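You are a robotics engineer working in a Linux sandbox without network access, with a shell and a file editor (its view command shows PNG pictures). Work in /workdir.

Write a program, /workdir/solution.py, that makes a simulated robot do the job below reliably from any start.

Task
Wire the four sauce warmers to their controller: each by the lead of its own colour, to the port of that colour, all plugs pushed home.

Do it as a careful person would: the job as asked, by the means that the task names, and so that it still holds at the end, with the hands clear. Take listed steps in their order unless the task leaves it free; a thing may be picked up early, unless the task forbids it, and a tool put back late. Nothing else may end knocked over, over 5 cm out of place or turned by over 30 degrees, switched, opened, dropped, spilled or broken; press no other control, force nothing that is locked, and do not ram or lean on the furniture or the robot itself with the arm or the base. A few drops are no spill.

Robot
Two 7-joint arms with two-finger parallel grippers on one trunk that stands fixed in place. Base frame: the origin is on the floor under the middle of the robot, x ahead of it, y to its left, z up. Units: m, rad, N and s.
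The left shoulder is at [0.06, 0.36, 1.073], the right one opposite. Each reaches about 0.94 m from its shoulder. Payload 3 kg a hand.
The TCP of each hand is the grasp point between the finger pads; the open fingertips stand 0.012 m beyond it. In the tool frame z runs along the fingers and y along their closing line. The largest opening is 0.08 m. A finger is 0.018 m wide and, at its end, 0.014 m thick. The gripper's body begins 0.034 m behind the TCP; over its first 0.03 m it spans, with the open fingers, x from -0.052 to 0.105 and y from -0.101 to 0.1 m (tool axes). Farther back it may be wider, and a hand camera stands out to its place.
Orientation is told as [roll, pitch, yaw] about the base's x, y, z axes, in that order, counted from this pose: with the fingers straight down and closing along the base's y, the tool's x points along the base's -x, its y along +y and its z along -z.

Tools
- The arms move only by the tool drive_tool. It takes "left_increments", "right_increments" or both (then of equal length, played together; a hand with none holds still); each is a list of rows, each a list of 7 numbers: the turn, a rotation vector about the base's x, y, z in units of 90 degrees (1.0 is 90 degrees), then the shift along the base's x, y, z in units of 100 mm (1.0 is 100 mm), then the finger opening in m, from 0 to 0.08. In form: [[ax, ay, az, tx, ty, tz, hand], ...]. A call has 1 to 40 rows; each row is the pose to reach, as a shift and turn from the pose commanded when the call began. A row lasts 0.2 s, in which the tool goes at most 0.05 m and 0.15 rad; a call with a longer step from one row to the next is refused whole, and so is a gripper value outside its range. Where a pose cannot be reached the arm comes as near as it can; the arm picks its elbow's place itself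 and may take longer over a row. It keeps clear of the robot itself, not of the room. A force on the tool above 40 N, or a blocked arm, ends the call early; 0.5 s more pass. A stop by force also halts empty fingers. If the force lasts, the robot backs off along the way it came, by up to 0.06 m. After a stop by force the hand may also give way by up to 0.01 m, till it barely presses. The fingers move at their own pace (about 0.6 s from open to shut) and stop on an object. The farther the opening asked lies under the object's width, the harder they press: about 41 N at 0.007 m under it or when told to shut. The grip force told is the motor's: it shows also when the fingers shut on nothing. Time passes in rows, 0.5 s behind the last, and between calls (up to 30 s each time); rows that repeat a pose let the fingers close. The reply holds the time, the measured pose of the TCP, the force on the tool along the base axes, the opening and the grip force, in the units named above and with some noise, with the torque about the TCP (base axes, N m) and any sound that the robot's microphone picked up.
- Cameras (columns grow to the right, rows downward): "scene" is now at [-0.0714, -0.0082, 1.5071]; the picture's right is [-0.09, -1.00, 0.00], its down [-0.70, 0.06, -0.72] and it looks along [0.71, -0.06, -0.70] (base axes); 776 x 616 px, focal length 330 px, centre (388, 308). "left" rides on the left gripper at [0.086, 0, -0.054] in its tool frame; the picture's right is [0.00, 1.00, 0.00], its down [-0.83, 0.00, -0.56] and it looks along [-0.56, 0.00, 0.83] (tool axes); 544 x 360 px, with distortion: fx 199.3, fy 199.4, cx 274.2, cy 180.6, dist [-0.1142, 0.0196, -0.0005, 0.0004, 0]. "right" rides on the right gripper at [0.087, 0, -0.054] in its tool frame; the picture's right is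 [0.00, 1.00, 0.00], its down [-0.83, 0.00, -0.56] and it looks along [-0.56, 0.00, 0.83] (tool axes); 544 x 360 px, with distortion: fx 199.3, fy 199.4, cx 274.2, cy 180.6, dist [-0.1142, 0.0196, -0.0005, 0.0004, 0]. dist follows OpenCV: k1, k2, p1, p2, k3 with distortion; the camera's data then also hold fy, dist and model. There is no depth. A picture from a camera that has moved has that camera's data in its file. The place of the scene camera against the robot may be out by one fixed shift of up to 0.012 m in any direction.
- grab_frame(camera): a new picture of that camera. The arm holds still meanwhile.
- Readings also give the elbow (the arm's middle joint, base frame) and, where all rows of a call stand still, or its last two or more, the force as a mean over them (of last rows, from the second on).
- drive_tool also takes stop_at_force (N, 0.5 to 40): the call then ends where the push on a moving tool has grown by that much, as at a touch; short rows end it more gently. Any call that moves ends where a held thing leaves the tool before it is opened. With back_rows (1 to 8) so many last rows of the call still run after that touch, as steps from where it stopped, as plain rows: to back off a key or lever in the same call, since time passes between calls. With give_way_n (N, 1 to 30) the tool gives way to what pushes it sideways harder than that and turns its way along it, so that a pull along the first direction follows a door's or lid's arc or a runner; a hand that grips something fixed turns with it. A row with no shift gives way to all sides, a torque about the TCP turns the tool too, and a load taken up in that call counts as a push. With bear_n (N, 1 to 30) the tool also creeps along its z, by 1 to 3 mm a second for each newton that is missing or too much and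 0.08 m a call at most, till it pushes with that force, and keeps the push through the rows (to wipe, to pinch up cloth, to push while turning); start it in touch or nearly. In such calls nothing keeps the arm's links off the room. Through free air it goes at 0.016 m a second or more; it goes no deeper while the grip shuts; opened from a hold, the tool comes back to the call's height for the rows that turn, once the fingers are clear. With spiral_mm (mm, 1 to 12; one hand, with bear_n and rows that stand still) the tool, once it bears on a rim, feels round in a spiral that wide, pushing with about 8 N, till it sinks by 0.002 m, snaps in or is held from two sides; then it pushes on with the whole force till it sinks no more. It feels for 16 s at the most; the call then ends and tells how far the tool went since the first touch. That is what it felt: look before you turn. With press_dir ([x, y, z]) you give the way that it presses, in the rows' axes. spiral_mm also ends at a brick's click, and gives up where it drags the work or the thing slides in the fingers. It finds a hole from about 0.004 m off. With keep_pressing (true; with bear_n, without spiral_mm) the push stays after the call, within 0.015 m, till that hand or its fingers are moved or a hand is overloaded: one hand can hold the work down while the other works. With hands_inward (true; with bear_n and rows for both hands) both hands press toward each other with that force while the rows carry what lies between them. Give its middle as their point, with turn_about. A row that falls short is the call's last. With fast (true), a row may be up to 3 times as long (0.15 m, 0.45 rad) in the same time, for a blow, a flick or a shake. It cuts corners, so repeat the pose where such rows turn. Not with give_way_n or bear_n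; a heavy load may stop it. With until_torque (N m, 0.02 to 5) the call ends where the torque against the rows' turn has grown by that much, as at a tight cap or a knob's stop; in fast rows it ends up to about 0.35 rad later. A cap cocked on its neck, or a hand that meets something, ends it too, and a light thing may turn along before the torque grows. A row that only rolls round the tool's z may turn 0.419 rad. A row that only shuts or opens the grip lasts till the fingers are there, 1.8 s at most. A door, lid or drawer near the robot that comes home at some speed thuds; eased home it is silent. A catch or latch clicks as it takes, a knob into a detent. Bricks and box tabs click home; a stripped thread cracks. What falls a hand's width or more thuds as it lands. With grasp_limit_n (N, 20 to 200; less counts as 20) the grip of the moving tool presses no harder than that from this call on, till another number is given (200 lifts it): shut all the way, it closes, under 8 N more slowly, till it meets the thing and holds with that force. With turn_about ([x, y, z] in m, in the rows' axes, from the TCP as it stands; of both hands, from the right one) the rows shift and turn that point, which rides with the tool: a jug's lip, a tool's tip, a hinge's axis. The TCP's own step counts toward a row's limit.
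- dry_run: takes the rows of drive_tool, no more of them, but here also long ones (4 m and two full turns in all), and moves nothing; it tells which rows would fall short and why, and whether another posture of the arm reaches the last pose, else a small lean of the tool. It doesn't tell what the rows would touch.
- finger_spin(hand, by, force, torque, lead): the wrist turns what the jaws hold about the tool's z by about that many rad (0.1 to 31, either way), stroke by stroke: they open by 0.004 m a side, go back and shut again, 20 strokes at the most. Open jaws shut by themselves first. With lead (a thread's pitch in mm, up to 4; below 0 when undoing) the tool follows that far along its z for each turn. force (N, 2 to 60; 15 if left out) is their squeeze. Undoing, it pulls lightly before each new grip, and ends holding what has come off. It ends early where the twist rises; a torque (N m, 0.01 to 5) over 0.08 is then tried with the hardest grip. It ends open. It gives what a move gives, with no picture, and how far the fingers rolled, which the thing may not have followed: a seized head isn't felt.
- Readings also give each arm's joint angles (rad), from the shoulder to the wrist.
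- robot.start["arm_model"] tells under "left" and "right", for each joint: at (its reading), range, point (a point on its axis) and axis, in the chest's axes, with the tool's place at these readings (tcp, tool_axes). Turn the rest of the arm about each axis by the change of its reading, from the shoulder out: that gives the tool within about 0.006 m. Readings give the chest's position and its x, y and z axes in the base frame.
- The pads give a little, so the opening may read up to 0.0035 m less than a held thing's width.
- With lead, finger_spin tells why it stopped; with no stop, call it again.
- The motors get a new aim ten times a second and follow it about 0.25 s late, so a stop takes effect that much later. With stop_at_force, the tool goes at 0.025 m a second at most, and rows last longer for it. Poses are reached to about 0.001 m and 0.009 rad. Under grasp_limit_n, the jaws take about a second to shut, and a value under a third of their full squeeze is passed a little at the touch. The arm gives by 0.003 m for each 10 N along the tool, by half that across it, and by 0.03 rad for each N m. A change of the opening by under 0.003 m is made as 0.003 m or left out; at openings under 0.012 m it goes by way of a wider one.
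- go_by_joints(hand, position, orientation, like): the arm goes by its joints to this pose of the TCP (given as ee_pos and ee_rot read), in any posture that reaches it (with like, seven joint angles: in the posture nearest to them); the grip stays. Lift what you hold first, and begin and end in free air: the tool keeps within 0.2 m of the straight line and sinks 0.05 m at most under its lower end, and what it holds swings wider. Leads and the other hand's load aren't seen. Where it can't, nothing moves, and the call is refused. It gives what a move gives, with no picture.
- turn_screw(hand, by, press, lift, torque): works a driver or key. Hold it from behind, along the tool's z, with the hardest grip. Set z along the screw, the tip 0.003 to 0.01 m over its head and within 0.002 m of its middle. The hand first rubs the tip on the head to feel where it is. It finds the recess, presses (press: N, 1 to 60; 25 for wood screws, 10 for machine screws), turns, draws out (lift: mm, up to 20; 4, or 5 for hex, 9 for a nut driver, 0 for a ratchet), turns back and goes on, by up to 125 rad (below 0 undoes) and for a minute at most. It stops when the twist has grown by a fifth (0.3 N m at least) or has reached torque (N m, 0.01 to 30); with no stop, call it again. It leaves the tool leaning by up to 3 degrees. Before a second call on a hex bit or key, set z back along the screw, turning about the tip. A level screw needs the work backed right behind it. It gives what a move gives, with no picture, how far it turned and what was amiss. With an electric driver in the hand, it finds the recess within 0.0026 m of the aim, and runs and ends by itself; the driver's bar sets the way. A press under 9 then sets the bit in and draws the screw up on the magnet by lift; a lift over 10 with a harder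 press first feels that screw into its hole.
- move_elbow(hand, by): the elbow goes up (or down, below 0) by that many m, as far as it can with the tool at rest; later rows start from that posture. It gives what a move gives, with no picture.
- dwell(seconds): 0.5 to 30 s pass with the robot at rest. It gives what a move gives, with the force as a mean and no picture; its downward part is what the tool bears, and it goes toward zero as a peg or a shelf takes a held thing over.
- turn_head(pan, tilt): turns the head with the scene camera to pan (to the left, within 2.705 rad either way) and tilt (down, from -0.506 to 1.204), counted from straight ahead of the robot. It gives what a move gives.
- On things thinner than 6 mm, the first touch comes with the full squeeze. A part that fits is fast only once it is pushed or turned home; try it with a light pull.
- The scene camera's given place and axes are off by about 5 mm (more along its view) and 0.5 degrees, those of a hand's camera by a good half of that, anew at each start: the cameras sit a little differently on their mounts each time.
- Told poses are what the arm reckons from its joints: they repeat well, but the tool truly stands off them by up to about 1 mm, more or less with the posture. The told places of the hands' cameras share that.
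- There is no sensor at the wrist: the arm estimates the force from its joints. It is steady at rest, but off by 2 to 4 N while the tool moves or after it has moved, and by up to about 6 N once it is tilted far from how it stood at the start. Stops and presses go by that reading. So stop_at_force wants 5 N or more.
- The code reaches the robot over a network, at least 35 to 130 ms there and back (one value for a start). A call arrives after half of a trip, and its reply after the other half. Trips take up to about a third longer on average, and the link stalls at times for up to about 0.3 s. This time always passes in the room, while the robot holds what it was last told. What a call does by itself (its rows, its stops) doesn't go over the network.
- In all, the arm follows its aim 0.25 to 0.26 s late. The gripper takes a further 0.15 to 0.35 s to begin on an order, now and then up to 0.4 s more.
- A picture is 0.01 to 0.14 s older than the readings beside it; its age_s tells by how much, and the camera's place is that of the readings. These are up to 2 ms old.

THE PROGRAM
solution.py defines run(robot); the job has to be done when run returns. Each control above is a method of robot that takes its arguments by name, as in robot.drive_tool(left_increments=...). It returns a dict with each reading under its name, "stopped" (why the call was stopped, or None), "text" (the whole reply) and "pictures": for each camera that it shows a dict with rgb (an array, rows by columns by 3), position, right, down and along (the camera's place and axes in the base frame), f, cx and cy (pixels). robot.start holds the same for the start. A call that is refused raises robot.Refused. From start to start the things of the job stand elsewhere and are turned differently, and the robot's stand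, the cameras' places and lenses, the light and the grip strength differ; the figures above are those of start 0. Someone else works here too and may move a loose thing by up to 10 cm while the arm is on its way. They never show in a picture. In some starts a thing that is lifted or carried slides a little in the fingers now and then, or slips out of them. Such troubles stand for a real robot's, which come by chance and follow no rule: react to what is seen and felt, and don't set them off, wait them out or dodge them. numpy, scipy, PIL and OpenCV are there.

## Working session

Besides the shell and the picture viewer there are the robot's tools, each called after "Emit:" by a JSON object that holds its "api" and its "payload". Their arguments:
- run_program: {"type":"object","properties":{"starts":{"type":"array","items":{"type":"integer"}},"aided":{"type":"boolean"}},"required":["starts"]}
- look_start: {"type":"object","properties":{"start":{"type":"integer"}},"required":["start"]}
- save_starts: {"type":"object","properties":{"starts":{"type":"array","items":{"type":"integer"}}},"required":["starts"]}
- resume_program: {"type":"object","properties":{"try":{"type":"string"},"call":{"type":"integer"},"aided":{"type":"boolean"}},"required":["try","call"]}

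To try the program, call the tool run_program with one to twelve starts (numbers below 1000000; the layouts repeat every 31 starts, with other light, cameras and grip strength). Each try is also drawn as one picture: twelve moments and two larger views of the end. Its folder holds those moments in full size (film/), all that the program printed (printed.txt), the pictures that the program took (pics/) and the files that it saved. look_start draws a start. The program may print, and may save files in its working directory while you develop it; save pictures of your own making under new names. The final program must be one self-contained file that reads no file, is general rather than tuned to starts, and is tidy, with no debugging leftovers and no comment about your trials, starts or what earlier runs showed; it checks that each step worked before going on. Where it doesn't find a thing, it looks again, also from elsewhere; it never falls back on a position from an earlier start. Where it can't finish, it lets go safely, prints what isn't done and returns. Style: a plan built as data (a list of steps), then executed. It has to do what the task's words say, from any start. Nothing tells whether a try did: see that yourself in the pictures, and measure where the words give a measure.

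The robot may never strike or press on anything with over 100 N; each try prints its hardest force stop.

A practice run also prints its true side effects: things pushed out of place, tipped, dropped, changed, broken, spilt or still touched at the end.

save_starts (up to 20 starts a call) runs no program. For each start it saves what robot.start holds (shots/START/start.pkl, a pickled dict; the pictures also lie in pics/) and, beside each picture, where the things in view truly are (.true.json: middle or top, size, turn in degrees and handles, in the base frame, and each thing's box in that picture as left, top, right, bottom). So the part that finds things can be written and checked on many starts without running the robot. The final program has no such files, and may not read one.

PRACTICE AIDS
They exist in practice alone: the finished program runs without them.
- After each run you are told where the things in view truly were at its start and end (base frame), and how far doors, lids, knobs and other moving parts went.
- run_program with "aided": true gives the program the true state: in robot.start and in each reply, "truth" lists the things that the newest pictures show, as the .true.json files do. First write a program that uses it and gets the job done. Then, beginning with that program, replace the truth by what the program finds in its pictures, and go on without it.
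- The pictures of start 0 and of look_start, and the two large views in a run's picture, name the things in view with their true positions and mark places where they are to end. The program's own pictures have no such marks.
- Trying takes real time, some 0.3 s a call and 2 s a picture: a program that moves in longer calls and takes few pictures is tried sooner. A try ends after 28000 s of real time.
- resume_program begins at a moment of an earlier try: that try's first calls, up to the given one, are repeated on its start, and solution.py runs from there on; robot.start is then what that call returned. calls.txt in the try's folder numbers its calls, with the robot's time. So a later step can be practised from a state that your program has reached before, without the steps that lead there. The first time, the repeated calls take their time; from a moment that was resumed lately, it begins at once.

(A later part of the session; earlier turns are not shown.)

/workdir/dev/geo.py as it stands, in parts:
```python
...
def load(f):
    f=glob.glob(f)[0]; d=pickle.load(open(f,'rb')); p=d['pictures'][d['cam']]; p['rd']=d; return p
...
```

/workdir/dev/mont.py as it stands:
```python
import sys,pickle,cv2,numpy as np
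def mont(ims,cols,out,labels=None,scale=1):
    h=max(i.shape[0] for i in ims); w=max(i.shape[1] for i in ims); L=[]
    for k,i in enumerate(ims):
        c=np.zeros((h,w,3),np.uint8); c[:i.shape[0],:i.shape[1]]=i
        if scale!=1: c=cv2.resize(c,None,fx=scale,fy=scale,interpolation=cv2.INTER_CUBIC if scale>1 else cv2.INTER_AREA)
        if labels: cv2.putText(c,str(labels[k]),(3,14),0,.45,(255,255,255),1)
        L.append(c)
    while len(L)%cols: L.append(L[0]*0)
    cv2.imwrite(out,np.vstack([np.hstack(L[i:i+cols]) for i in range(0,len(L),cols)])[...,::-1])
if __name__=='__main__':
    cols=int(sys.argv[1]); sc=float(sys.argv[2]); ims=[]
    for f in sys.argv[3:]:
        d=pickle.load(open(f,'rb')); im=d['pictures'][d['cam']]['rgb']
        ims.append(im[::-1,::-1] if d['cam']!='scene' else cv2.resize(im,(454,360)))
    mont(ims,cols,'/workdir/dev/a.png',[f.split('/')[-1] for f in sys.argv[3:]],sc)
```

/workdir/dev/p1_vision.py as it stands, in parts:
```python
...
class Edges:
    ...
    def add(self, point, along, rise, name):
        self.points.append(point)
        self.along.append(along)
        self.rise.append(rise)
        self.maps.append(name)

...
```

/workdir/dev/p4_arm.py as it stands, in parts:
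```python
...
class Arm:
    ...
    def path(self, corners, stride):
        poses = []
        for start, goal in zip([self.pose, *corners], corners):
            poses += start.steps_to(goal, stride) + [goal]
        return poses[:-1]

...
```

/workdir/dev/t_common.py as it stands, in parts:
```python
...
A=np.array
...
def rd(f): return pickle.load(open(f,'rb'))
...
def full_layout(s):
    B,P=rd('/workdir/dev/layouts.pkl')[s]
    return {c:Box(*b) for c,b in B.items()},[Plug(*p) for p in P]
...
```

View /workdir/dev/a.png

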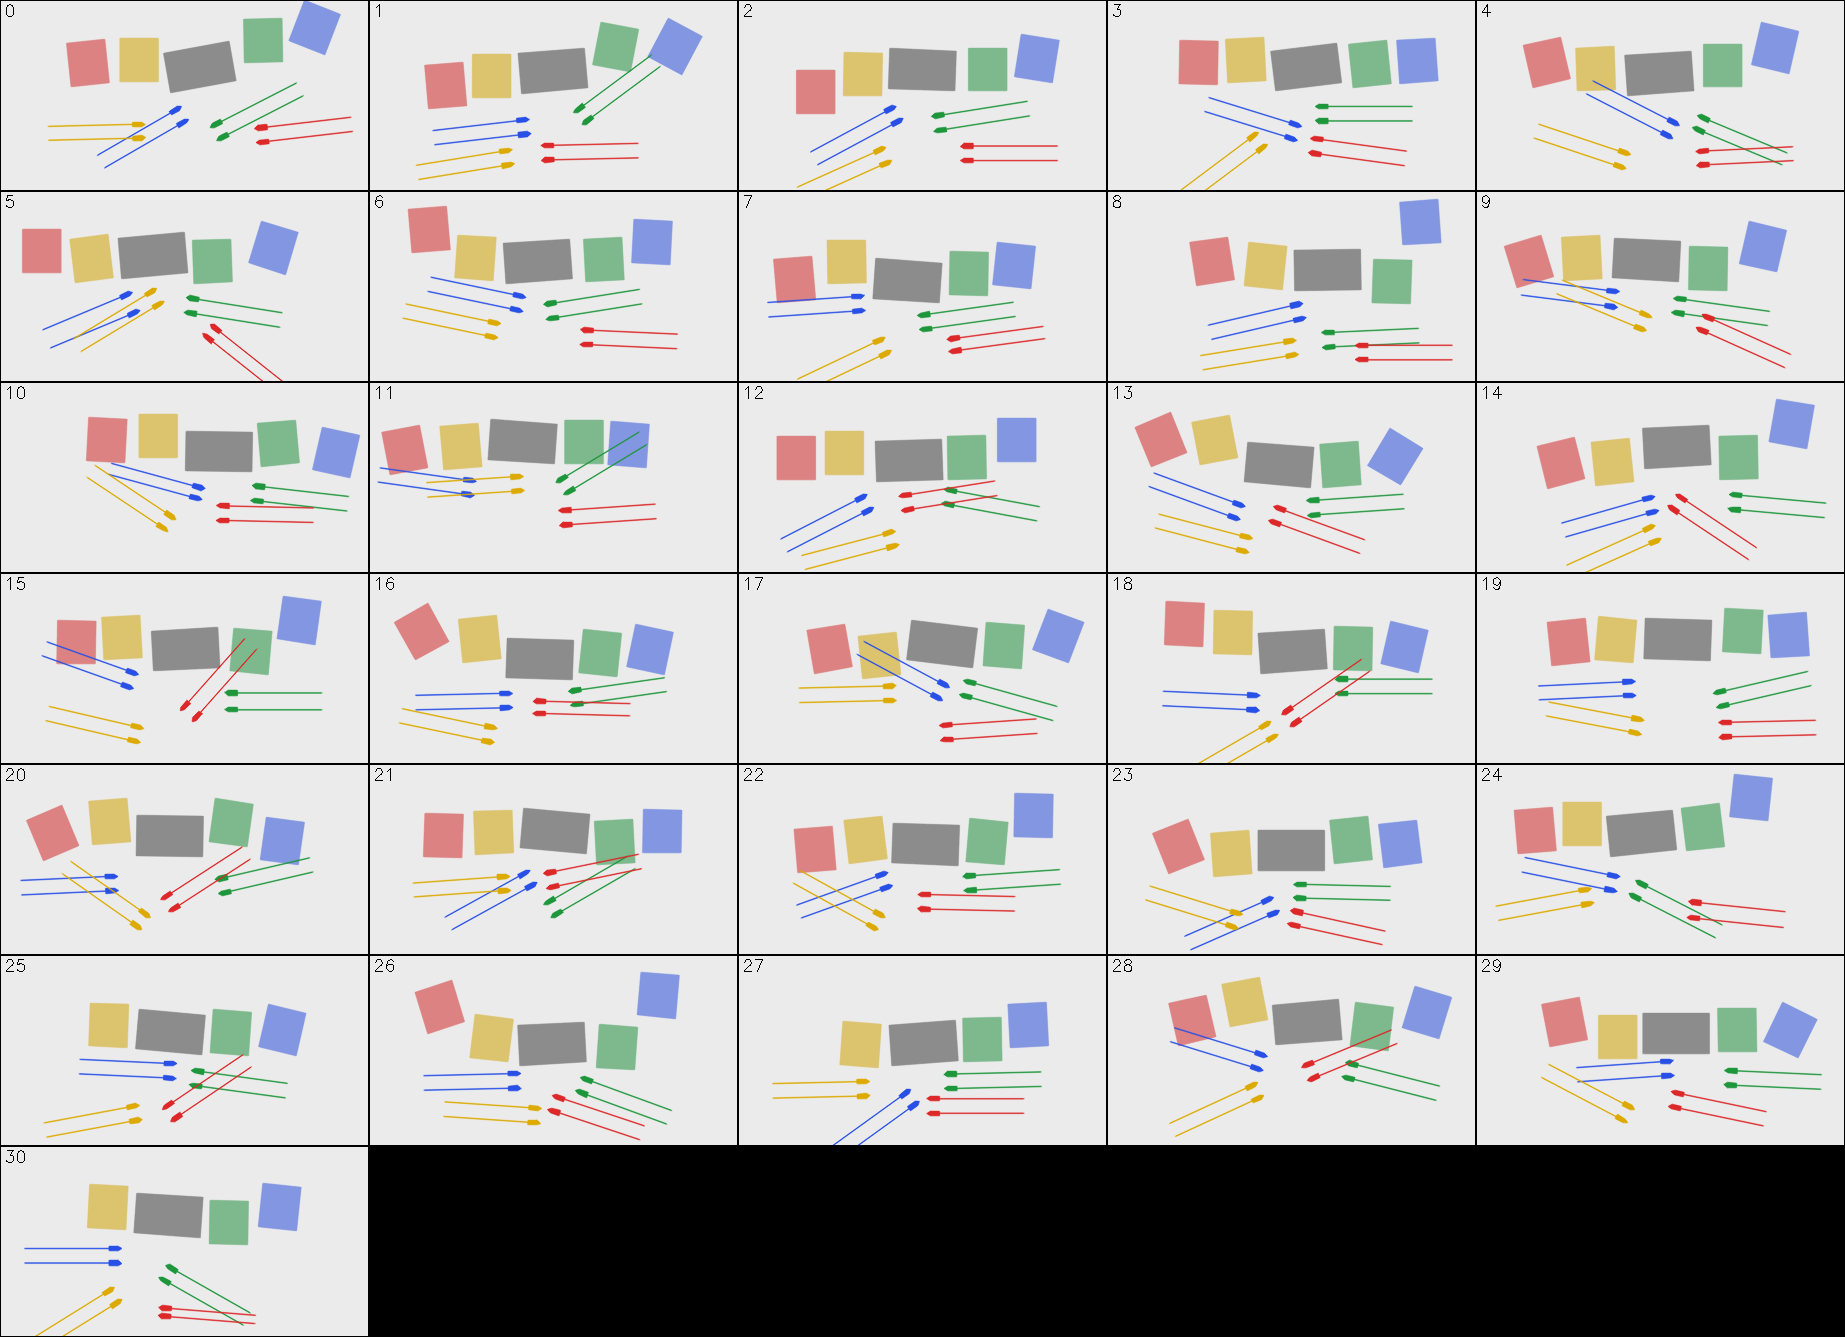

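```bash
cd /workdir/dev
python3 - <<'E'
import sys; sys.path.insert(0,'/workdir/dev')
from t_common import *
S={}
for s in range(31):
    for f in glob.glob(f'/workdir/shots/{s}/pics/*.true.json'):
        j=json.load(open(f)); j=j if isinstance(j,list) else j.get('things',j)
        for t in j:
            if 'warmer' in t['name']: S.setdefault((t['name'].split()[1],tuple(t['size'])),set()).add(s)
print(S)
for run in ('012_start3','012_start20'):
    out=[]
    for f in sorted(glob.glob(f'/workdir/runs/{run}/p[0-9]*.pkl'))[::14]:
        d=rd(f); h=d['cam']; 
        if h!='scene': print(run,f[-15:-4],np.round(A(d[h+'_ee_pos'])*100),np.round(A(d[h+'_elbow'])*100),A(d[h+'_joint angles']))
E
grep -B2 "fell short" ../runs/012_start3/log.txt ../runs/012_start20/log.txt | cut -c1-220 | head -20
```

```text
{('warmer', (0.115, 0.13, 0.136)): {0, 1, 2, 3, 4, 5, 6, 7, 8, 9, 10, 11, 12, 13, 14, 15, 16, 17, 18, 19, 20, 21, 22, 23, 24, 25, 26, 27, 28, 29, 30}, ('controller', (0.2, 0.12, 0.062)): {1, 6, 10, 13, 15, 16, 21, 23, 24, 25, 26, 27, 29, 30}}
012_start3 /p001__left [60. 20. 98.] [ 23.  32. 135.] [0.2 0.3 0.1 1.9 0.1 1.3 0.2]
012_start3 p015__right [ 74. -12.  87.] [ 31. -26. 125.] [ 0.4  0.7 -0.1  1.5  0.   0.8  0.2]
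012_start3 p029__right [64. -9. 76.] [ 33. -28. 124.] [ 0.3  0.8  0.1  1.8  0.3  0.6 -2. ]
012_start3 p043__right [ 61. -20.  76.] [ 28. -24. 127.] [ 0.6  0.7 -0.2  2.1  1.2  0.3 -1.6]
012_start3 p057__right [ 61. -23.  87.] [ 20. -18. 131.] [ 1.2  0.6 -1.   2.2  0.8  0.7 -0.3]
012_start3 /p071__left [67. -0. 76.] [ 37.  32. 115.] [-0.   1.1  0.7  1.4 -0.4  0.8 -1.6]
012_start3 /p085__left [60. 20. 98.] [ 18.  32. 137.] [ 0.4  0.2 -0.1  2.1  0.   0.9  0.3]
012_start3 p099__right [ 65. -39.  80.] [ 28. -20. 125.] [ 0.8  0.8 -0.7  2.1  0.7  0.3  0.4]
012_start3 p113__right [ 74. -39.  78.] [ 34. -37. 125.] [-0.   0.7  0.   1.9  0.3  0.1 -0.3]
012_start3 /p127__left [60. 20. 98.] [ 18.  32. 137.] [ 0.3  0.1 -0.1  2.1  0.   0.9  0.3]
012_start3 p141__right [ 60. -20.  98.] [ 19. -34. 137.] [-0.1  0.2  0.4  2.1 -0.1  0.9  0.3]
012_start3 /p155__left [80.  5. 78.] [ 30.  15. 111.] [ 0.9  1.2 -0.6  1.2 -0.1  0.6  0.4]
012_start3 p169__right [ 60. -20.  98.] [ 19. -34. 137.] [-0.1  0.2  0.4  2.1 -0.1  0.9  0.3]
012_start3 /p183__left [60. 20. 98.] [ 17.  28. 137.] [ 1.1  0.2 -0.8  2.1  0.2  0.9  0.2]
012_start3 /p197__left [67. 13. 87.] [ 26.  23. 130.] [ 0.7  0.6 -0.3  1.9  0.3  0.7  0.2]
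012_start3 /p211__left [71. 13. 76.] [ 30.  19. 121.] [ 0.7  0.9 -0.3  1.8  0.4  0.3  0.1]
012_start3 /p225__left [78.  2. 76.] [ 31.  15. 111.] [ 0.8  1.2 -0.5  1.2  0.5  0.6  0.4]
012_start3 /p239__left [74. 12. 79.] [ 27.  13. 117.] [ 1.   1.1 -0.6  1.7  0.9  0.1  0.1]
012_start3 /p253__left [60. 20. 98.] [ 16.  23. 136.] [ 1.4  0.4 -1.2  2.1  0.4  0.9 -0. ]
012_start3 p267__right [75.  0. 87.] [ 35. -25. 117.] [ 0.3  1.   0.4  1.1 -0.4  1.1  0.6]
012_start3 /p281__left [82.  0. 78.] [ 34.  19. 109.] [ 0.6  1.3 -0.3  0.9  0.   0.7  0.2]
012_start3 p295__right [ 60. -20.  98.] [ 19. -35. 137.] [-0.2  0.2  0.5  2.1 -0.1  0.9  0.4]
012_start3 /p309__left [75. 12. 78.] [ 31.  20. 121.] [ 0.7  0.9 -0.3  1.7  0.2  0.3  0.4]
012_start3 /p323__left [67. 24. 87.] [ 26.  28. 131.] [ 0.5  0.5 -0.3  2.   0.2  0.6  0.1]
012_start3 /p337__left [74. 29. 78.] [ 33.  28. 124.] [ 0.3  0.8 -0.2  1.9  0.4  0.1 -0.2]
012_start3 /p351__left [71. 13. 80.] [ 29.  20. 124.] [ 0.7  0.8 -0.4  1.8  0.5  0.3 -0.2]
012_start20 /p001__left [60. 20. 98.] [ 23.  32. 135.] [0.1 0.3 0.1 1.9 0.  1.3 0.3]
012_start20 p015__right [72. -2. 87.] [ 30. -20. 123.] [ 0.7  0.8 -0.2  1.4  0.2  0.8  0.4]
012_start20 p029__right [ 67. -13.  76.] [ 28. -18. 123.] [ 0.8  0.8 -0.4  1.9  0.5  0.2  0.2]
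012_start20 p043__right [ 60. -20.  98.] [ 17. -28. 137.] [ 1.   0.2 -0.8  2.1  0.2  0.9  0.2]
012_start20 p057__right [ 63. -12.  86.] [ 22. -19. 130.] [ 1.   0.6 -0.6  2.   0.5  0.7  0.1]
012_start20 /p071__left [70. 22. 76.] [ 30.  21. 123.] [ 0.7  0.8 -0.4  1.9  0.3  0.3  0.6]
012_start20 p085__right [ 67. -15.  80.] [ 22. -10. 120.] [ 1.2  1.  -0.9  1.8  0.8  0.6  0.9]
012_start20 /p099__left [60. 20. 98.] [ 18.  31. 137.] [ 0.6  0.2 -0.3  2.1  0.1  0.9  0.2]
012_start20 /p113__left [53.  9. 87.] [ 19.  25. 135.] [ 0.8  0.3 -0.3  2.3  0.1  0.5  0.5]
012_start20 p127__right [ 60. -20.  98.] [ 16. -24. 136.] [ 1.4  0.3 -1.1  2.1  0.4  0.9  0. ]
012_start20 p141__right [ 60. -20.  98.] [ 16. -24. 136.] [ 1.4  0.4 -1.1  2.1  0.4  0.9  0. ]
012_start20 /p155__left [51. 17. 86.] [ 20.  34. 137.] [-0.2  0.2  0.6  2.5 -0.3  0.5  0.6]
012_start20 /p169__left [60. 20. 98.] [ 20.  36. 137.] [-0.4  0.2  0.7  2.1 -0.2  0.9  0.4]
012_start20 /p183__left [61. 13. 86.] [ 28.  36. 131.] [-0.2  0.5  0.6  2.1 -0.5  0.7  0.7]
012_start20 /p197__left [64. 35. 76.] [ 31.  41. 127.] [-0.3  0.7  0.3  2.1 -1.1  0.4  1.8]
012_start20 /p211__left [60. 20. 98.] [ 21.  42. 136.] [-0.8  0.4  1.2  2.1 -0.4  0.9  0.6]
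012_start20 p225__right [ 70. -28.  86.] [ 31. -57. 111.] [ 2.2 -1.4 -1.7  1.8 -1.5  1.4  0.9]
../runs/012_start3/log.txt-  #206 [302.2 11s] r15 [0.7607, -0.0801, 0.8055] [0.529, -0.309, -0.829] F [-0.7, -1.8, 0.4] op 0.0123   
../runs/012_start3/log.txt-  #207 [303.4 3s] r3 [0.7605, -0.0794, 0.8006] [0.56, -0.321, -0.855] F [-14.4, -4.2, 32.6] op 0.0123   
../runs/012_start3/log.txt:TROUBLE the green warmer the right arm fell short
--
../runs/012_start3/log.txt-box [867.6 -30.5 773.9] y-15.1
../runs/012_start3/log.txt-  #650 [912.7 6s] l4 [0.8454, 0.0382, 0.7816] [0.635, -0.339, -0.501] F [-0.3, -0.5, 0.5] op 0.012   ['left hand out of reach, approached as far as the arm can: row 4 (row 4: the arm is stretch
../runs/012_start3/log.txt:TROUBLE the yellow port the left arm fell short
--
../runs/012_start3/log.txt-box [868.2 -31.  773.8] y-15.8
../runs/012_start3/log.txt-  #695 [978.7 5s] l3 [0.8383, 0.0416, 0.7802] [0.623, -0.284, -0.482] F [1.3, -0.6, -0.1] op 0.0123   ['left hand out of reach, approached as far as the arm can: row 2 (row 2: the arm is stretc
../runs/012_start3/log.txt:TROUBLE the yellow port the left arm fell short
--
../runs/012_start3/log.txt-box [867.8 -30.6 773.8] y-16.1
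../runs/012_start3/log.txt-  #730 [1034.8 4s] l3 [0.8436, 0.0403, 0.7799] [0.629, -0.314, -0.501] F [-1.1, -0.8, -0.4] op 0.0123   ['left hand out of reach, approached as far as the arm can: row 2 (row 2: the arm is stre
../runs/012_start3/log.txt:TROUBLE the yellow port the left arm fell short
--
../runs/012_start3/log.txt-  #868 [1237.8 10s] l12 [0.8566, 0.0173, 0.8126] [-0.246, -0.592, 0.614] F [1.0, -0.7, 0.4] op 0.012   ['stops so far: 2, the hardest at 40 N']
../runs/012_start3/log.txt-  #869 [1239.0 3s] l3 [0.8561, 0.0173, 0.8043] [-0.281, -0.614, 0.637] F [-14.1, 10.6, 30.6] op 0.012   ['stops so far: 2, the hardest at 40 N']
../runs/012_start3/log.txt:TROUBLE the yellow warmer the left arm fell short
--
```

```bash
cd /workdir/dev && wc -l p*.py x_*.py && cat build.sh && cat p0_head.py && cat p1_vision.py
```

```text
   99 p0_head.py
  429 p1_vision.py
  120 p2_plugs.py
   97 p3_space.py
  101 p4_arm.py
  165 p5_bench.py
  345 p6_job.py
   26 x_log.py
   20 x_tail.py
 1402 total
#!/bin/bash
cd /workdir/dev
P="p0_head.py p1_vision.py p2_plugs.py p3_space.py p4_arm.py p5_bench.py p6_job.py"
if [ "$1" = final ]; then cat $P | grep -v '^ *note(' > ../solution.py; else cat $P x_log.py x_tail.py $2 > ../solution.py; fi
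cd ..; python3 -m py_compile solution.py; python3 -m pyflakes solution.py 2>/dev/null; wc -l solution.py
"""Wire four sauce warmers to their controller, each by the lead of its own colour.

The hand cameras are first calibrated on the robot's own fingertips. The boxes and
plugs are then found by fitting their shapes to the pictures. The plan is a list of
steps, one for each socket: fetch a plug of its colour, push it home, check the seat.
"""
import copy
import itertools
import math
from dataclasses import dataclass, field, replace

import cv2
import numpy as np
from scipy.optimize import least_squares
from scipy.spatial.transform import Rotation

HANDS = ("left", "right")
SIDE = {"left": 1, "right": -1}
UP = np.array([0.0, 0.0, 1.0])
CONTROLLER = "controller"      # the warmers go by their colours

# Sizes of the things, in metres.
BENCH_HEIGHT = 0.74            # first guess for the search; then measured by touch
SOCKET_HEIGHT = 0.0342         # over the table
BASE_HEIGHT = 0.062            # of the controller, and of a warmer without its pot
WARMER_SIZE = 0.13, 0.115      # depth and width
CONTROLLER_SIZE = 0.12, 0.2
POT_SETBACK = 0.077            # of the pot's axis behind the warmer's front
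POT = (0.043, 0.12), (0.012, 0.137)   # radius and top of the pot and of its knob
PORT_PITCH = 0.0444
PLUG_HALF_WIDTH = 0.0065
PLUG_HALF_LENGTH = 0.0135      # of the square body
PLUG_TIP = 0.0235              # from the middle of the body
PLUG_TAIL = 0.0245
PIN_LENGTH = PLUG_TIP - PLUG_HALF_LENGTH
LEAD_LENGTH = 0.52

# The hand.
FINGERTIP = 0.012              # beyond the TCP
FINGER_GAP = 0.026             # opening that goes round a plug
SHOULDER = np.array([0.06, 0.36, 1.073])
TILT = 0.3                     # at work; keeps the gripper's body back from the pots

# Colours as (log red/green, log green/blue).
WOOD = np.array([0.18, 0.27])
COLOURS = {
    "green": np.array([-0.50, 0.42]),
    "blue": np.array([-0.37, -0.50]),
    "yellow": np.array([0.32, 1.15]),
    "red": np.array([1.00, 0.20]),
}


# ---------------------------------------------------------------- geometry

def heading(yaw):
    return np.array([math.cos(yaw), math.sin(yaw), 0.0])


def leftward(yaw):
    return heading(yaw + math.pi / 2)


def wrap(angle):
    return (angle + math.pi) % (2 * math.pi) - math.pi


def turned(order, angles):
    return Rotation.from_euler(order, angles).as_matrix()


def frame(axes, origin):
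    matrix = np.eye(4)
    matrix[:3, :3], matrix[:3, 3] = axes, origin
    return matrix


def carry(matrix, points):
    """Points given in a frame, as seen from outside it."""
    return np.asarray(points) @ matrix[:3, :3].T + matrix[:3, 3]


def grid(*axes):
    return np.array(list(itertools.product(*axes)), float)


def ramp(values, low, high):
    return np.clip((values - low) / (high - low), 0.0, 1.0)


FINGERS_DOWN = np.diag([-1.0, 1.0, -1.0])


def told_tool(readings, hand):
    """The tool's frame from a set of readings."""
    axes = turned("xyz", readings[hand + "_ee_rot"]) @ FINGERS_DOWN
    return frame(axes, readings[hand + "_ee_pos"])


# ---------------------------------------------------------------- cameras

def picture_frame(picture):
    axes = np.column_stack([picture[key] for key in ("right", "down", "along")])
    return frame(Rotation.from_matrix(axes).as_matrix(), picture["position"])


class Eye:
    """What is known of one hand camera: its place on the tool and its colour cast."""

    def __init__(self, readings, hand):
        camera = picture_frame(readings["pictures"][hand])
        self.told_mount = np.linalg.inv(told_tool(readings, hand)) @ camera
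        self.mount = self.told_mount
        self.cast = np.zeros(2)


def sample(image, pixels):
    """Bilinear samples of an image; zero outside it."""
    flat = np.ascontiguousarray(pixels, np.float32).reshape(-1, pixels.shape[-2], 2)
    return cv2.remap(image, flat, None, cv2.INTER_LINEAR).reshape(pixels.shape[:-1])


class View:
    """One picture of a hand camera, with maps of what each pixel shows."""

    def __init__(self, picture, eye, opening):
        self.picture, self.eye, self.opening = picture, eye, opening
        self.tool = picture_frame(picture) @ np.linalg.inv(eye.told_mount)
        self.camera = self.tool @ eye.mount
        rgb = cv2.GaussianBlur(picture["rgb"].astype(np.float32), (0, 0), 0.6)
        logs = np.log(rgb + 5.0)
        self.chroma = logs[..., :2] - logs[..., 1:]
        self.maps = {"light": np.log(rgb.mean(2) + 10.0)}
        for colour in COLOURS:
            self.maps[colour] = self.likeness(colour)
        self.maps["any"] = np.max([self.maps[colour] for colour in COLOURS], axis=0)
        self.clear = self.past_the_hand()

    def likeness(self, colour):
        """How much each pixel is of this colour rather than wood or grey, 0 to 1."""
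        plain = WOOD * (0.4 if colour == "blue" else 1.0)
        way = COLOURS[colour] - plain
        off = self.chroma - (self.eye.cast + plain).astype(np.float32)
        along = off @ way / (way @ way)
        across = np.abs(off @ [way[1], -way[0]]) / (way @ way)
        pure = ramp(across / np.maximum(along, 0.3), 0.9, 0.55)
        return (ramp(along, 0.25, 0.75) * pure).astype(np.float32)

    def past_the_hand(self):
        """1 where the view isn't blocked by the camera's own hand."""
        clear = np.ones(self.chroma.shape[:2], np.float32)
        half = self.opening / 2
        for side in (1, -1):
            pad = grid([-0.0095, 0.0095], side * (half + np.array([0.0, 0.0135])), [-0.008, 0.0095])
            root = grid([-0.011, 0.011], side * (half + np.array([0.008, 0.028])), [-0.026, -0.04])
            neck = grid([-0.010, 0.010], side * (half + np.array([0.005, 0.0145])), [-0.007])
            for part in (pad, np.vstack([neck, root])):
                self.blank(clear, carry(self.tool, part))
        rim = self.project(carry(self.tool, grid([0.016], np.linspace(-0.11, 0.11, 23), [-0.030])))
        width, height = clear.shape[::-1]
        body = np.vstack([[0, rim[0, 1]], rim, [width, rim[-1, 1]], [width, height], [0, height]])
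        cv2.fillPoly(clear, [np.round(body).astype(np.int32)], 0.0)
        return clear

    def blank(self, mask, corners):
        """Zero a mask where a convex solid covers the picture."""
        corners = corners[(corners - self.camera[:3, 3]) @ self.camera[:3, 2] > 0.02]
        if len(corners) > 2:
            halfway = (corners[:, None] + corners).reshape(-1, 3) / 2
            pixels = np.clip(self.project(halfway), -2000, 2000).astype(np.float32)
            cv2.fillConvexPoly(mask, np.round(cv2.convexHull(pixels)).astype(np.int32), 0.0)

    def without(self, solids):
        """The same view with these convex solids masked out."""
        view = copy.copy(self)
        view.clear = self.clear.copy()
        for corners in solids:
            self.blank(view.clear, corners)
        return view

    def seen_from(self, tool):
        """The same view, as if the tool had stood in this frame."""
        view = copy.copy(self)
        view.tool, view.camera = tool, tool @ self.eye.mount
        return view

    def project(self, points, camera=None):
        camera = self.camera if camera is None else camera
        local = (np.asarray(points) - camera[:3, 3]) @ camera[:3, :3]
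        depth = np.maximum(local[..., 2], 1e-3)
        x, y = np.clip(local[..., 0] / depth, -4, 4), np.clip(local[..., 1] / depth, -4, 4)
        k1, k2, p1, p2, k3 = self.picture.get("dist", np.zeros(5))
        r2 = x * x + y * y
        radial = 1 + r2 * (k1 + r2 * (k2 + r2 * k3))
        u = x * radial + 2 * p1 * x * y + p2 * (r2 + 2 * x * x)
        v = y * radial + 2 * p2 * x * y + p1 * (r2 + 2 * y * y)
        fx, fy = self.picture["f"], self.picture.get("fy", self.picture["f"])
        return np.stack([fx * u + self.picture["cx"], fy * v + self.picture["cy"]], -1)

    def look_up(self, name, points):
        """A map's values at points in space, and whether the points are in view."""
        pixels = self.project(points)
        return sample(self.maps[name], pixels), sample(self.clear, pixels) > 0.99


def measure_cast(view, table_z):
    """The camera's colour cast, from the table top right ahead of it."""
    x, y = view.camera[:2, 3]
    patch = grid(x + np.linspace(0.06, 0.17, 23), y + np.linspace(-0.2, 0.2, 41), [table_z])
    pixels = view.project(patch)
    chroma = [np.median(sample(np.ascontiguousarray(view.chroma[..., k]), pixels)) for k in (0, 1)]
    return np.clip(np.array(chroma) - WOOD, -0.12, 0.12)


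# ---------------------------------------------------------------- fitting edges

@dataclass
class Edges:
    """Points on the edges of a model; each map rises in the direction `rise`."""
    points: list = field(default_factory=list)
    along: list = field(default_factory=list)
    rise: list = field(default_factory=list)
    maps: list = field(default_factory=list)

    def add(self, point, along, rise, name):
        self.points.append(point)
        self.along.append(along)
        self.rise.append(rise)
        self.maps.append(name)

    def line(self, start, end, rise, name, count):
        start, end = np.array(start), np.array(end)
        for point in np.linspace(start, end, count):
            self.add(point, (end - start) / np.linalg.norm(end - start), rise, name)


def trace_edges(view, edges, place, reach, camera=None, masked=True):
    """Where the picture shows each edge point: pixel, normal, and whether it was found."""
    points = np.array(edges.points)
    pixels = view.project(carry(place, points), camera)
    along = view.project(carry(place, points + 1e-4 * np.array(edges.along)), camera) - pixels
    rise = view.project(carry(place, points + 1e-4 * np.array(edges.rise)), camera) - pixels
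    normal = along[:, ::-1] * [1, -1] / (np.linalg.norm(along, axis=1, keepdims=True) + 1e-9)
    normal *= np.sign((normal * rise).sum(1, keepdims=True))
    steps = np.arange(-reach - 1, reach + 1.01, 0.5)
    track = pixels[:, None] + steps[:, None] * normal[:, None]
    profile = np.zeros(track.shape[:2])
    for name in set(edges.maps):
        mine = np.array(edges.maps) == name
        profile[mine] = sample(view.maps[name], track[mine])
    slope = profile[:, 4:] - profile[:, :-4]
    steps = steps[2:-2]
    best = np.argmax(slope * (1 - 0.3 * (steps / reach) ** 2), axis=1)
    peak = slope[np.arange(len(best)), best]
    near = np.abs(steps - steps[best][:, None]) <= 2
    weight = np.clip(slope - 0.5 * peak[:, None], 0, None) * near + 1e-9 * near
    shift = (weight * steps).sum(1) / weight.sum(1)
    found = peak > 0.15
    if masked:
        beside = pixels[:, None] + np.array([-2, 0, 2])[:, None] * normal[:, None]
        visible = sample(view.clear, beside).min(1) > 0.99
    else:
        visible = np.ones(len(points), bool)
    return pixels + shift[:, None] * normal, normal, found & visible, visible


def place_of(state):
    """The frame of a thing from its position, yaw and upward pitch."""
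    return frame(turned("ZY", [state[3], -state[4]]), state[:3])


def fit_edges(views, model, start, doubt, reaches, expected, masked=True):
    """Move a thing till the edges of its model lie on those in the views.

    The state is position, yaw and pitch; doubt tells how far each may stray. Two more
    numbers take up how far light and colour bleed over an edge. Returns the state and
    the share of the visible edge points (at least of those expected) that agree.
    """
    start, doubt = np.array([*start, 0.0, 0.0]), np.array([*doubt, 0.3, 0.4])

    def misfit(state, traced):
        errors, place = [(state - start) / doubt], place_of(state)
        for view, points, is_light, (pixels, normal, found, _) in traced:
            off = ((view.project(carry(place, points)) - pixels) * normal).sum(1)
            errors.append((off + np.where(is_light, state[5], state[6]))[found] / 0.6)
        return np.concatenate(errors)

    def soften(squares, scale):
        ratio = np.where(np.arange(len(squares)) < len(start), 0.0, squares / scale)
        cost = np.where(ratio > 0, scale * np.log1p(ratio), squares)
        return np.array([cost, 1 / (1 + ratio), 0 * squares])

    state = start
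    for reach in reaches:
        place, traced = place_of(state), []
        for view in views:
            edges = model(view, place)
            traced.append((view, np.array(edges.points), np.array(edges.maps) == "light",
                           trace_edges(view, edges, place, reach, masked=masked)))
        state = least_squares(misfit, state, args=(traced,), max_nfev=25,
                              loss=lambda squares: soften(squares, max(1, reach / 2) ** 2),
                              x_scale=[0.001, 0.001, 0.001, 0.02, 0.02, 0.3, 0.3]).x
    visible = sum(trace[3].sum() for *_, trace in traced)
    agreeing = np.sum(np.abs(misfit(state, traced)[len(start):]) < 1.7)
    return state[:5], agreeing / max(visible, expected)


def pad_edges(opening):
    """The tip and the outer edge of the black finger pads, in the tool frame."""
    edges = Edges()
    x, tip, outer = 0.0088, 0.0087, 0.0091
    for side in (1, -1):
        y = side * (opening / 2 + np.array([0.0025, outer - 0.0015, outer]))
        edges.line((x, y[0], tip), (x, y[1], tip), (0, 0, 1), "light", 6)
        edges.line((x, y[2], -0.004), (x, y[2], tip - 0.002), (0, side, 0), "light", 8)
    return edges


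def find_pad_shift(view, edges, part):
    """The shift in pixels that best lays one pad's edges on the picture."""
    points = np.array(edges.points)[part]
    inner, outer = (view.project(carry(view.tool, points + step * np.array(edges.rise)[part]))
                    for step in (-0.0009, 0.0009))
    shifts = grid(np.arange(-26, 27), np.arange(-26, 27))
    light = view.maps["light"]
    dark = sample(light, inner + shifts[:, None])
    step = np.minimum(sample(light, outer + shifts[:, None]) - dark, 0.6)
    score = np.minimum(step[:, :6].mean(1), step[:, 6:].mean(1)) + 0.5 * step.mean(1)
    return shifts[np.argmax(score - 0.3 * dark.mean(1))]


def calibrate_mount(views):
    """The camera's true place on the tool, from its own pads; None if they don't fit."""
    told = views[0].eye.told_mount

    def mount(change):
        return frame(Rotation.from_rotvec(change[3:]).as_matrix() @ told[:3, :3], told[:3, 3] + change[:3])

    def misfit(change, targets):
        errors = [change / ([0.008] * 3 + [0.008] * 3)]
        for view, edges, (pixels, normal, found, _) in zip(views, models, targets):
            seen = view.project(edges.points, mount(change))
            errors.append(((seen - pixels) * normal).sum(1)[found] / 0.5)
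        return np.concatenate(errors)

    models = [pad_edges(view.opening) for view in views]
    targets = []
    for view, edges in zip(views, models):
        _, normal, _, everywhere = trace_edges(view, edges, view.tool, 3, masked=False)
        pixels = view.project(carry(view.tool, edges.points))
        for part in (slice(0, 14), slice(14, 28)):
            pixels[part] += find_pad_shift(view, edges, part)
        targets.append((pixels, normal, everywhere, everywhere))
    change = np.zeros(6)
    for reach in (4, 3, 3):
        change = least_squares(misfit, change, args=(targets,), loss="soft_l1", x_scale=0.001).x
        targets = [trace_edges(view, edges, view.tool, reach, view.tool @ mount(change), False)
                   for view, edges in zip(views, models)]
    change = least_squares(misfit, change, args=(targets,), loss="cauchy", x_scale=0.001).x
    agreeing = np.sum(np.abs(misfit(change, targets)[6:]) < 1.6) / (28 * len(views))
    return mount(change) if agreeing > 0.75 and np.abs(change[:3]).max() < 0.012 else None


# ---------------------------------------------------------------- searching the table

def match_on_table(views, groups, score, area, step, yaws, table_z):
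    """Slide a pattern over the table at several turns.

    groups is a list of (map name, points); score turns the groups' mean values into
    one number. Returns the best score and its yaw for each place, and the places.
    """
    margin = int(max(np.linalg.norm(points[:, :2], axis=1).max() for _, points in groups) / step) + 2
    xs = np.arange(area[0] - margin * step, area[1] + margin * step, step)
    ys = np.arange(area[2] - margin * step, area[3] + margin * step, step)
    plane = np.stack(np.meshgrid(xs, ys, [table_z], indexing="ij"), -1)[:, :, 0]
    rows, columns = len(xs) - 2 * margin, len(ys) - 2 * margin
    layers = {}
    for name, points in groups:
        for z in set(points[:, 2]):
            if (name, z) not in layers:
                layers[name, z] = [view.look_up(name, plane + z * UP) for view in views]
    for key, seen in layers.items():
        layers[key] = [np.dstack([value * visible, visible]).astype(np.float32) for value, visible in seen]
    best, best_yaw = np.full((rows, columns), -1.0), np.zeros((rows, columns))
    for yaw, index in itertools.product(yaws, range(len(views))):
        means, shown = [], 1.0
        for name, points in groups:
            cells = np.round(points @ turned("z", yaw).T / step).astype(int) + margin
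            total = np.zeros((rows, columns, 2), np.float32)
            for (i, j, _), z in zip(cells, points[:, 2]):
                total += layers[name, z][index][i:i + rows, j:j + columns]
            means.append(total[..., 0] / np.maximum(total[..., 1], 1))
            shown = np.minimum(shown, total[..., 1] / len(points))
        value = score(*means) * ramp(shown, 0.15, 0.6)
        better = value > best
        best[better], best_yaw[better] = value[better], yaw
    return best, best_yaw, plane[margin:-margin, margin:-margin]


def peaks(best, best_yaw, places, spacing, least, count):
    """The strongest separate matches as (score, place, yaw)."""
    best, found = best.copy(), []
    while len(found) < count and best.max() > least:
        cell = np.unravel_index(np.argmax(best), best.shape)
        found.append((best[cell], places[cell].copy(), best_yaw[cell]))
        best[np.linalg.norm(places - places[cell], axis=2) < spacing] = -1
    return found


def around(point, radius):
    return point[0] - radius, point[0] + radius, point[1] - radius, point[1] + radius


# ---------------------------------------------------------------- boxes

@dataclass
class Box:
    """A warmer or the controller. Its origin is on the front face, level with the sockets;
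    x points into the box, y to the left."""
    colours: tuple              # of its sockets, from left to right
    origin: np.ndarray
    yaw: float

    @property
    def is_warmer(self):
        return len(self.colours) == 1

    @property
    def place(self):
        return frame(turned("z", self.yaw), self.origin)

    def offsets(self):
        count = len(self.colours)
        return PORT_PITCH * ((count - 1) / 2 - np.arange(count))

    def socket(self, colour):
        return self.origin + leftward(self.yaw) * self.offsets()[self.colours.index(colour)]

    def edges(self):
        edges = Edges()
        if self.is_warmer:
            plate, top, bottom, label, counts = 0.0165, 0.0095, -0.0159, 0.0558, (8, 18)
        else:
            plate, top, bottom, label, counts = 0.095, 0.0115, -0.0255, 0.0205, (30, 6)
        inner = plate - 0.003
        edges.line((0, -inner, bottom), (0, inner, bottom), (0, 0, 1), "light", counts[0])
        if self.is_warmer:
            edges.line((0, -inner, top), (0, inner, top), (0, 0, -1), "light", counts[0])
        for side in (1, -1):
            edges.line((0, side * plate, bottom + 0.003), (0, side * plate, top - 0.003),
                       (0, -side, 0), "light", 8)
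        for colour, y in zip(self.colours, self.offsets()):
            for z, rise in ((0.0114 if self.is_warmer else 0.0122, 1), (0.0253, -1)):
                edges.line((0, y - label + 0.003, z), (0, y + label - 0.003, z), (0, 0, rise), colour, counts[1])
            for side in (1, -1):
                edges.line((0, y + side * label, 0.015), (0, y + side * label, 0.023), (0, -side, 0), colour, 4)
            for angle in np.arange(12) * math.pi / 6:
                out = np.array([0, math.cos(angle), math.sin(angle)])
                edges.add([0, y, 0] + 0.003 * out, np.cross([1, 0, 0], out), out, "light")
        return edges


def face_points(ys, zs):
    return grid([0.0], ys, SOCKET_HEIGHT + np.array(zs))


def warmer_pattern(colour):
    """A coloured band on the front and the top, over a light plate in a dark face."""
    band = face_points([-0.05, -0.042, -0.034, 0.034, 0.042, 0.05], [0.019])
    top = grid([0.012], [-0.05, -0.042, 0.042, 0.05], [BASE_HEIGHT])
    groups = [(colour, np.vstack([band, top])),
              (colour, face_points([-0.045, -0.03, 0.03, 0.045], [0.004, -0.012])),
              ("light", face_points([-0.011, -0.007, 0.007, 0.011], [0.004, -0.003, -0.011])),
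              ("light", np.vstack([face_points([-0.024, 0.024, 0.04], [0.004, -0.003, -0.011]),
                                   face_points([-0.01, 0.0, 0.01], [-0.023])]))]

    def score(on_label, off_label, on_plate, off_plate):
        label, plate = on_label - off_label, (on_plate - off_plate) / 0.9
        return np.minimum(label, plate) + 0.2 * (label + np.minimum(plate, 1.2))

    return groups, score


def controller_pattern():
    """A row of labels of all four colours, with no colour round it."""
    ports = PORT_PITCH * (np.arange(4) - 1.5)
    ys = np.concatenate([ports - 0.016, ports + 0.016])
    row = np.vstack([face_points(ys, [0.017]), grid([0.008, 0.02], ys, [BASE_HEIGHT])])
    beside = np.vstack([face_points(ys, [0.006]), grid([0.032], ys, [BASE_HEIGHT]),
                        grid([0.008, 0.02], [-0.096, 0.096], [BASE_HEIGHT])])

    def score(off_row, *on_row):
        return np.sum(on_row, axis=0) * ramp(np.min(on_row, axis=0), 0.0, 0.06) - off_row

    return [("any", beside)] + [(colour, row) for colour in COLOURS], score


def read_port_colours(views, box):
    """The order of the colours over the controller's ports, from left to right."""
    strength = {}
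    for port, colour in itertools.product(range(4), COLOURS):
        label = grid([0.0], PORT_PITCH * (1.5 - port) + np.linspace(-0.016, 0.016, 9), [0.015, 0.019, 0.023])
        seen = [view.look_up(colour, carry(box.place, label)) for view in views]
        strength[port, colour] = sum((value * visible).sum() for value, visible in seen)
    return max(itertools.permutations(COLOURS),
               key=lambda order: sum(strength[pair] for pair in enumerate(order)))


def fit_box(views, box, reaches=(4, 3, 2), height_doubt=0.003):
    """Refine a box on the edges of its front. Returns it and the share of edges that agree."""
    edges = box.edges()
    state, agreeing = fit_edges(views, lambda view, place: edges, [*box.origin, box.yaw, 0.0],
                                [0.02, 0.02, height_doubt, 0.15, 1e-4], reaches, 40)
    return Box(box.colours, state[:3], state[3]), agreeing


def find_box(views, name, area, table_z):
    """The controller or the warmer of a colour, if it stands in the area; else None."""
    groups, score = controller_pattern() if name == CONTROLLER else warmer_pattern(name)
    matches = match_on_table(views, groups, score, area, 0.003, np.radians(np.arange(-49, 50, 7)), table_z)
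    fits = []
    for _, place, yaw in peaks(*matches, 0.008, 0.25, 4):
        box = Box((name,), place + SOCKET_HEIGHT * UP, yaw)
        if name == CONTROLLER:
            box.colours = read_port_colours(views, box)
        fits.append(fit_box(views, box, (5, 3, 2), 0.001))
    box, agreeing = max(fits, key=lambda fit: fit[1], default=(None, 0))
    return box if agreeing > 0.4 else None
```

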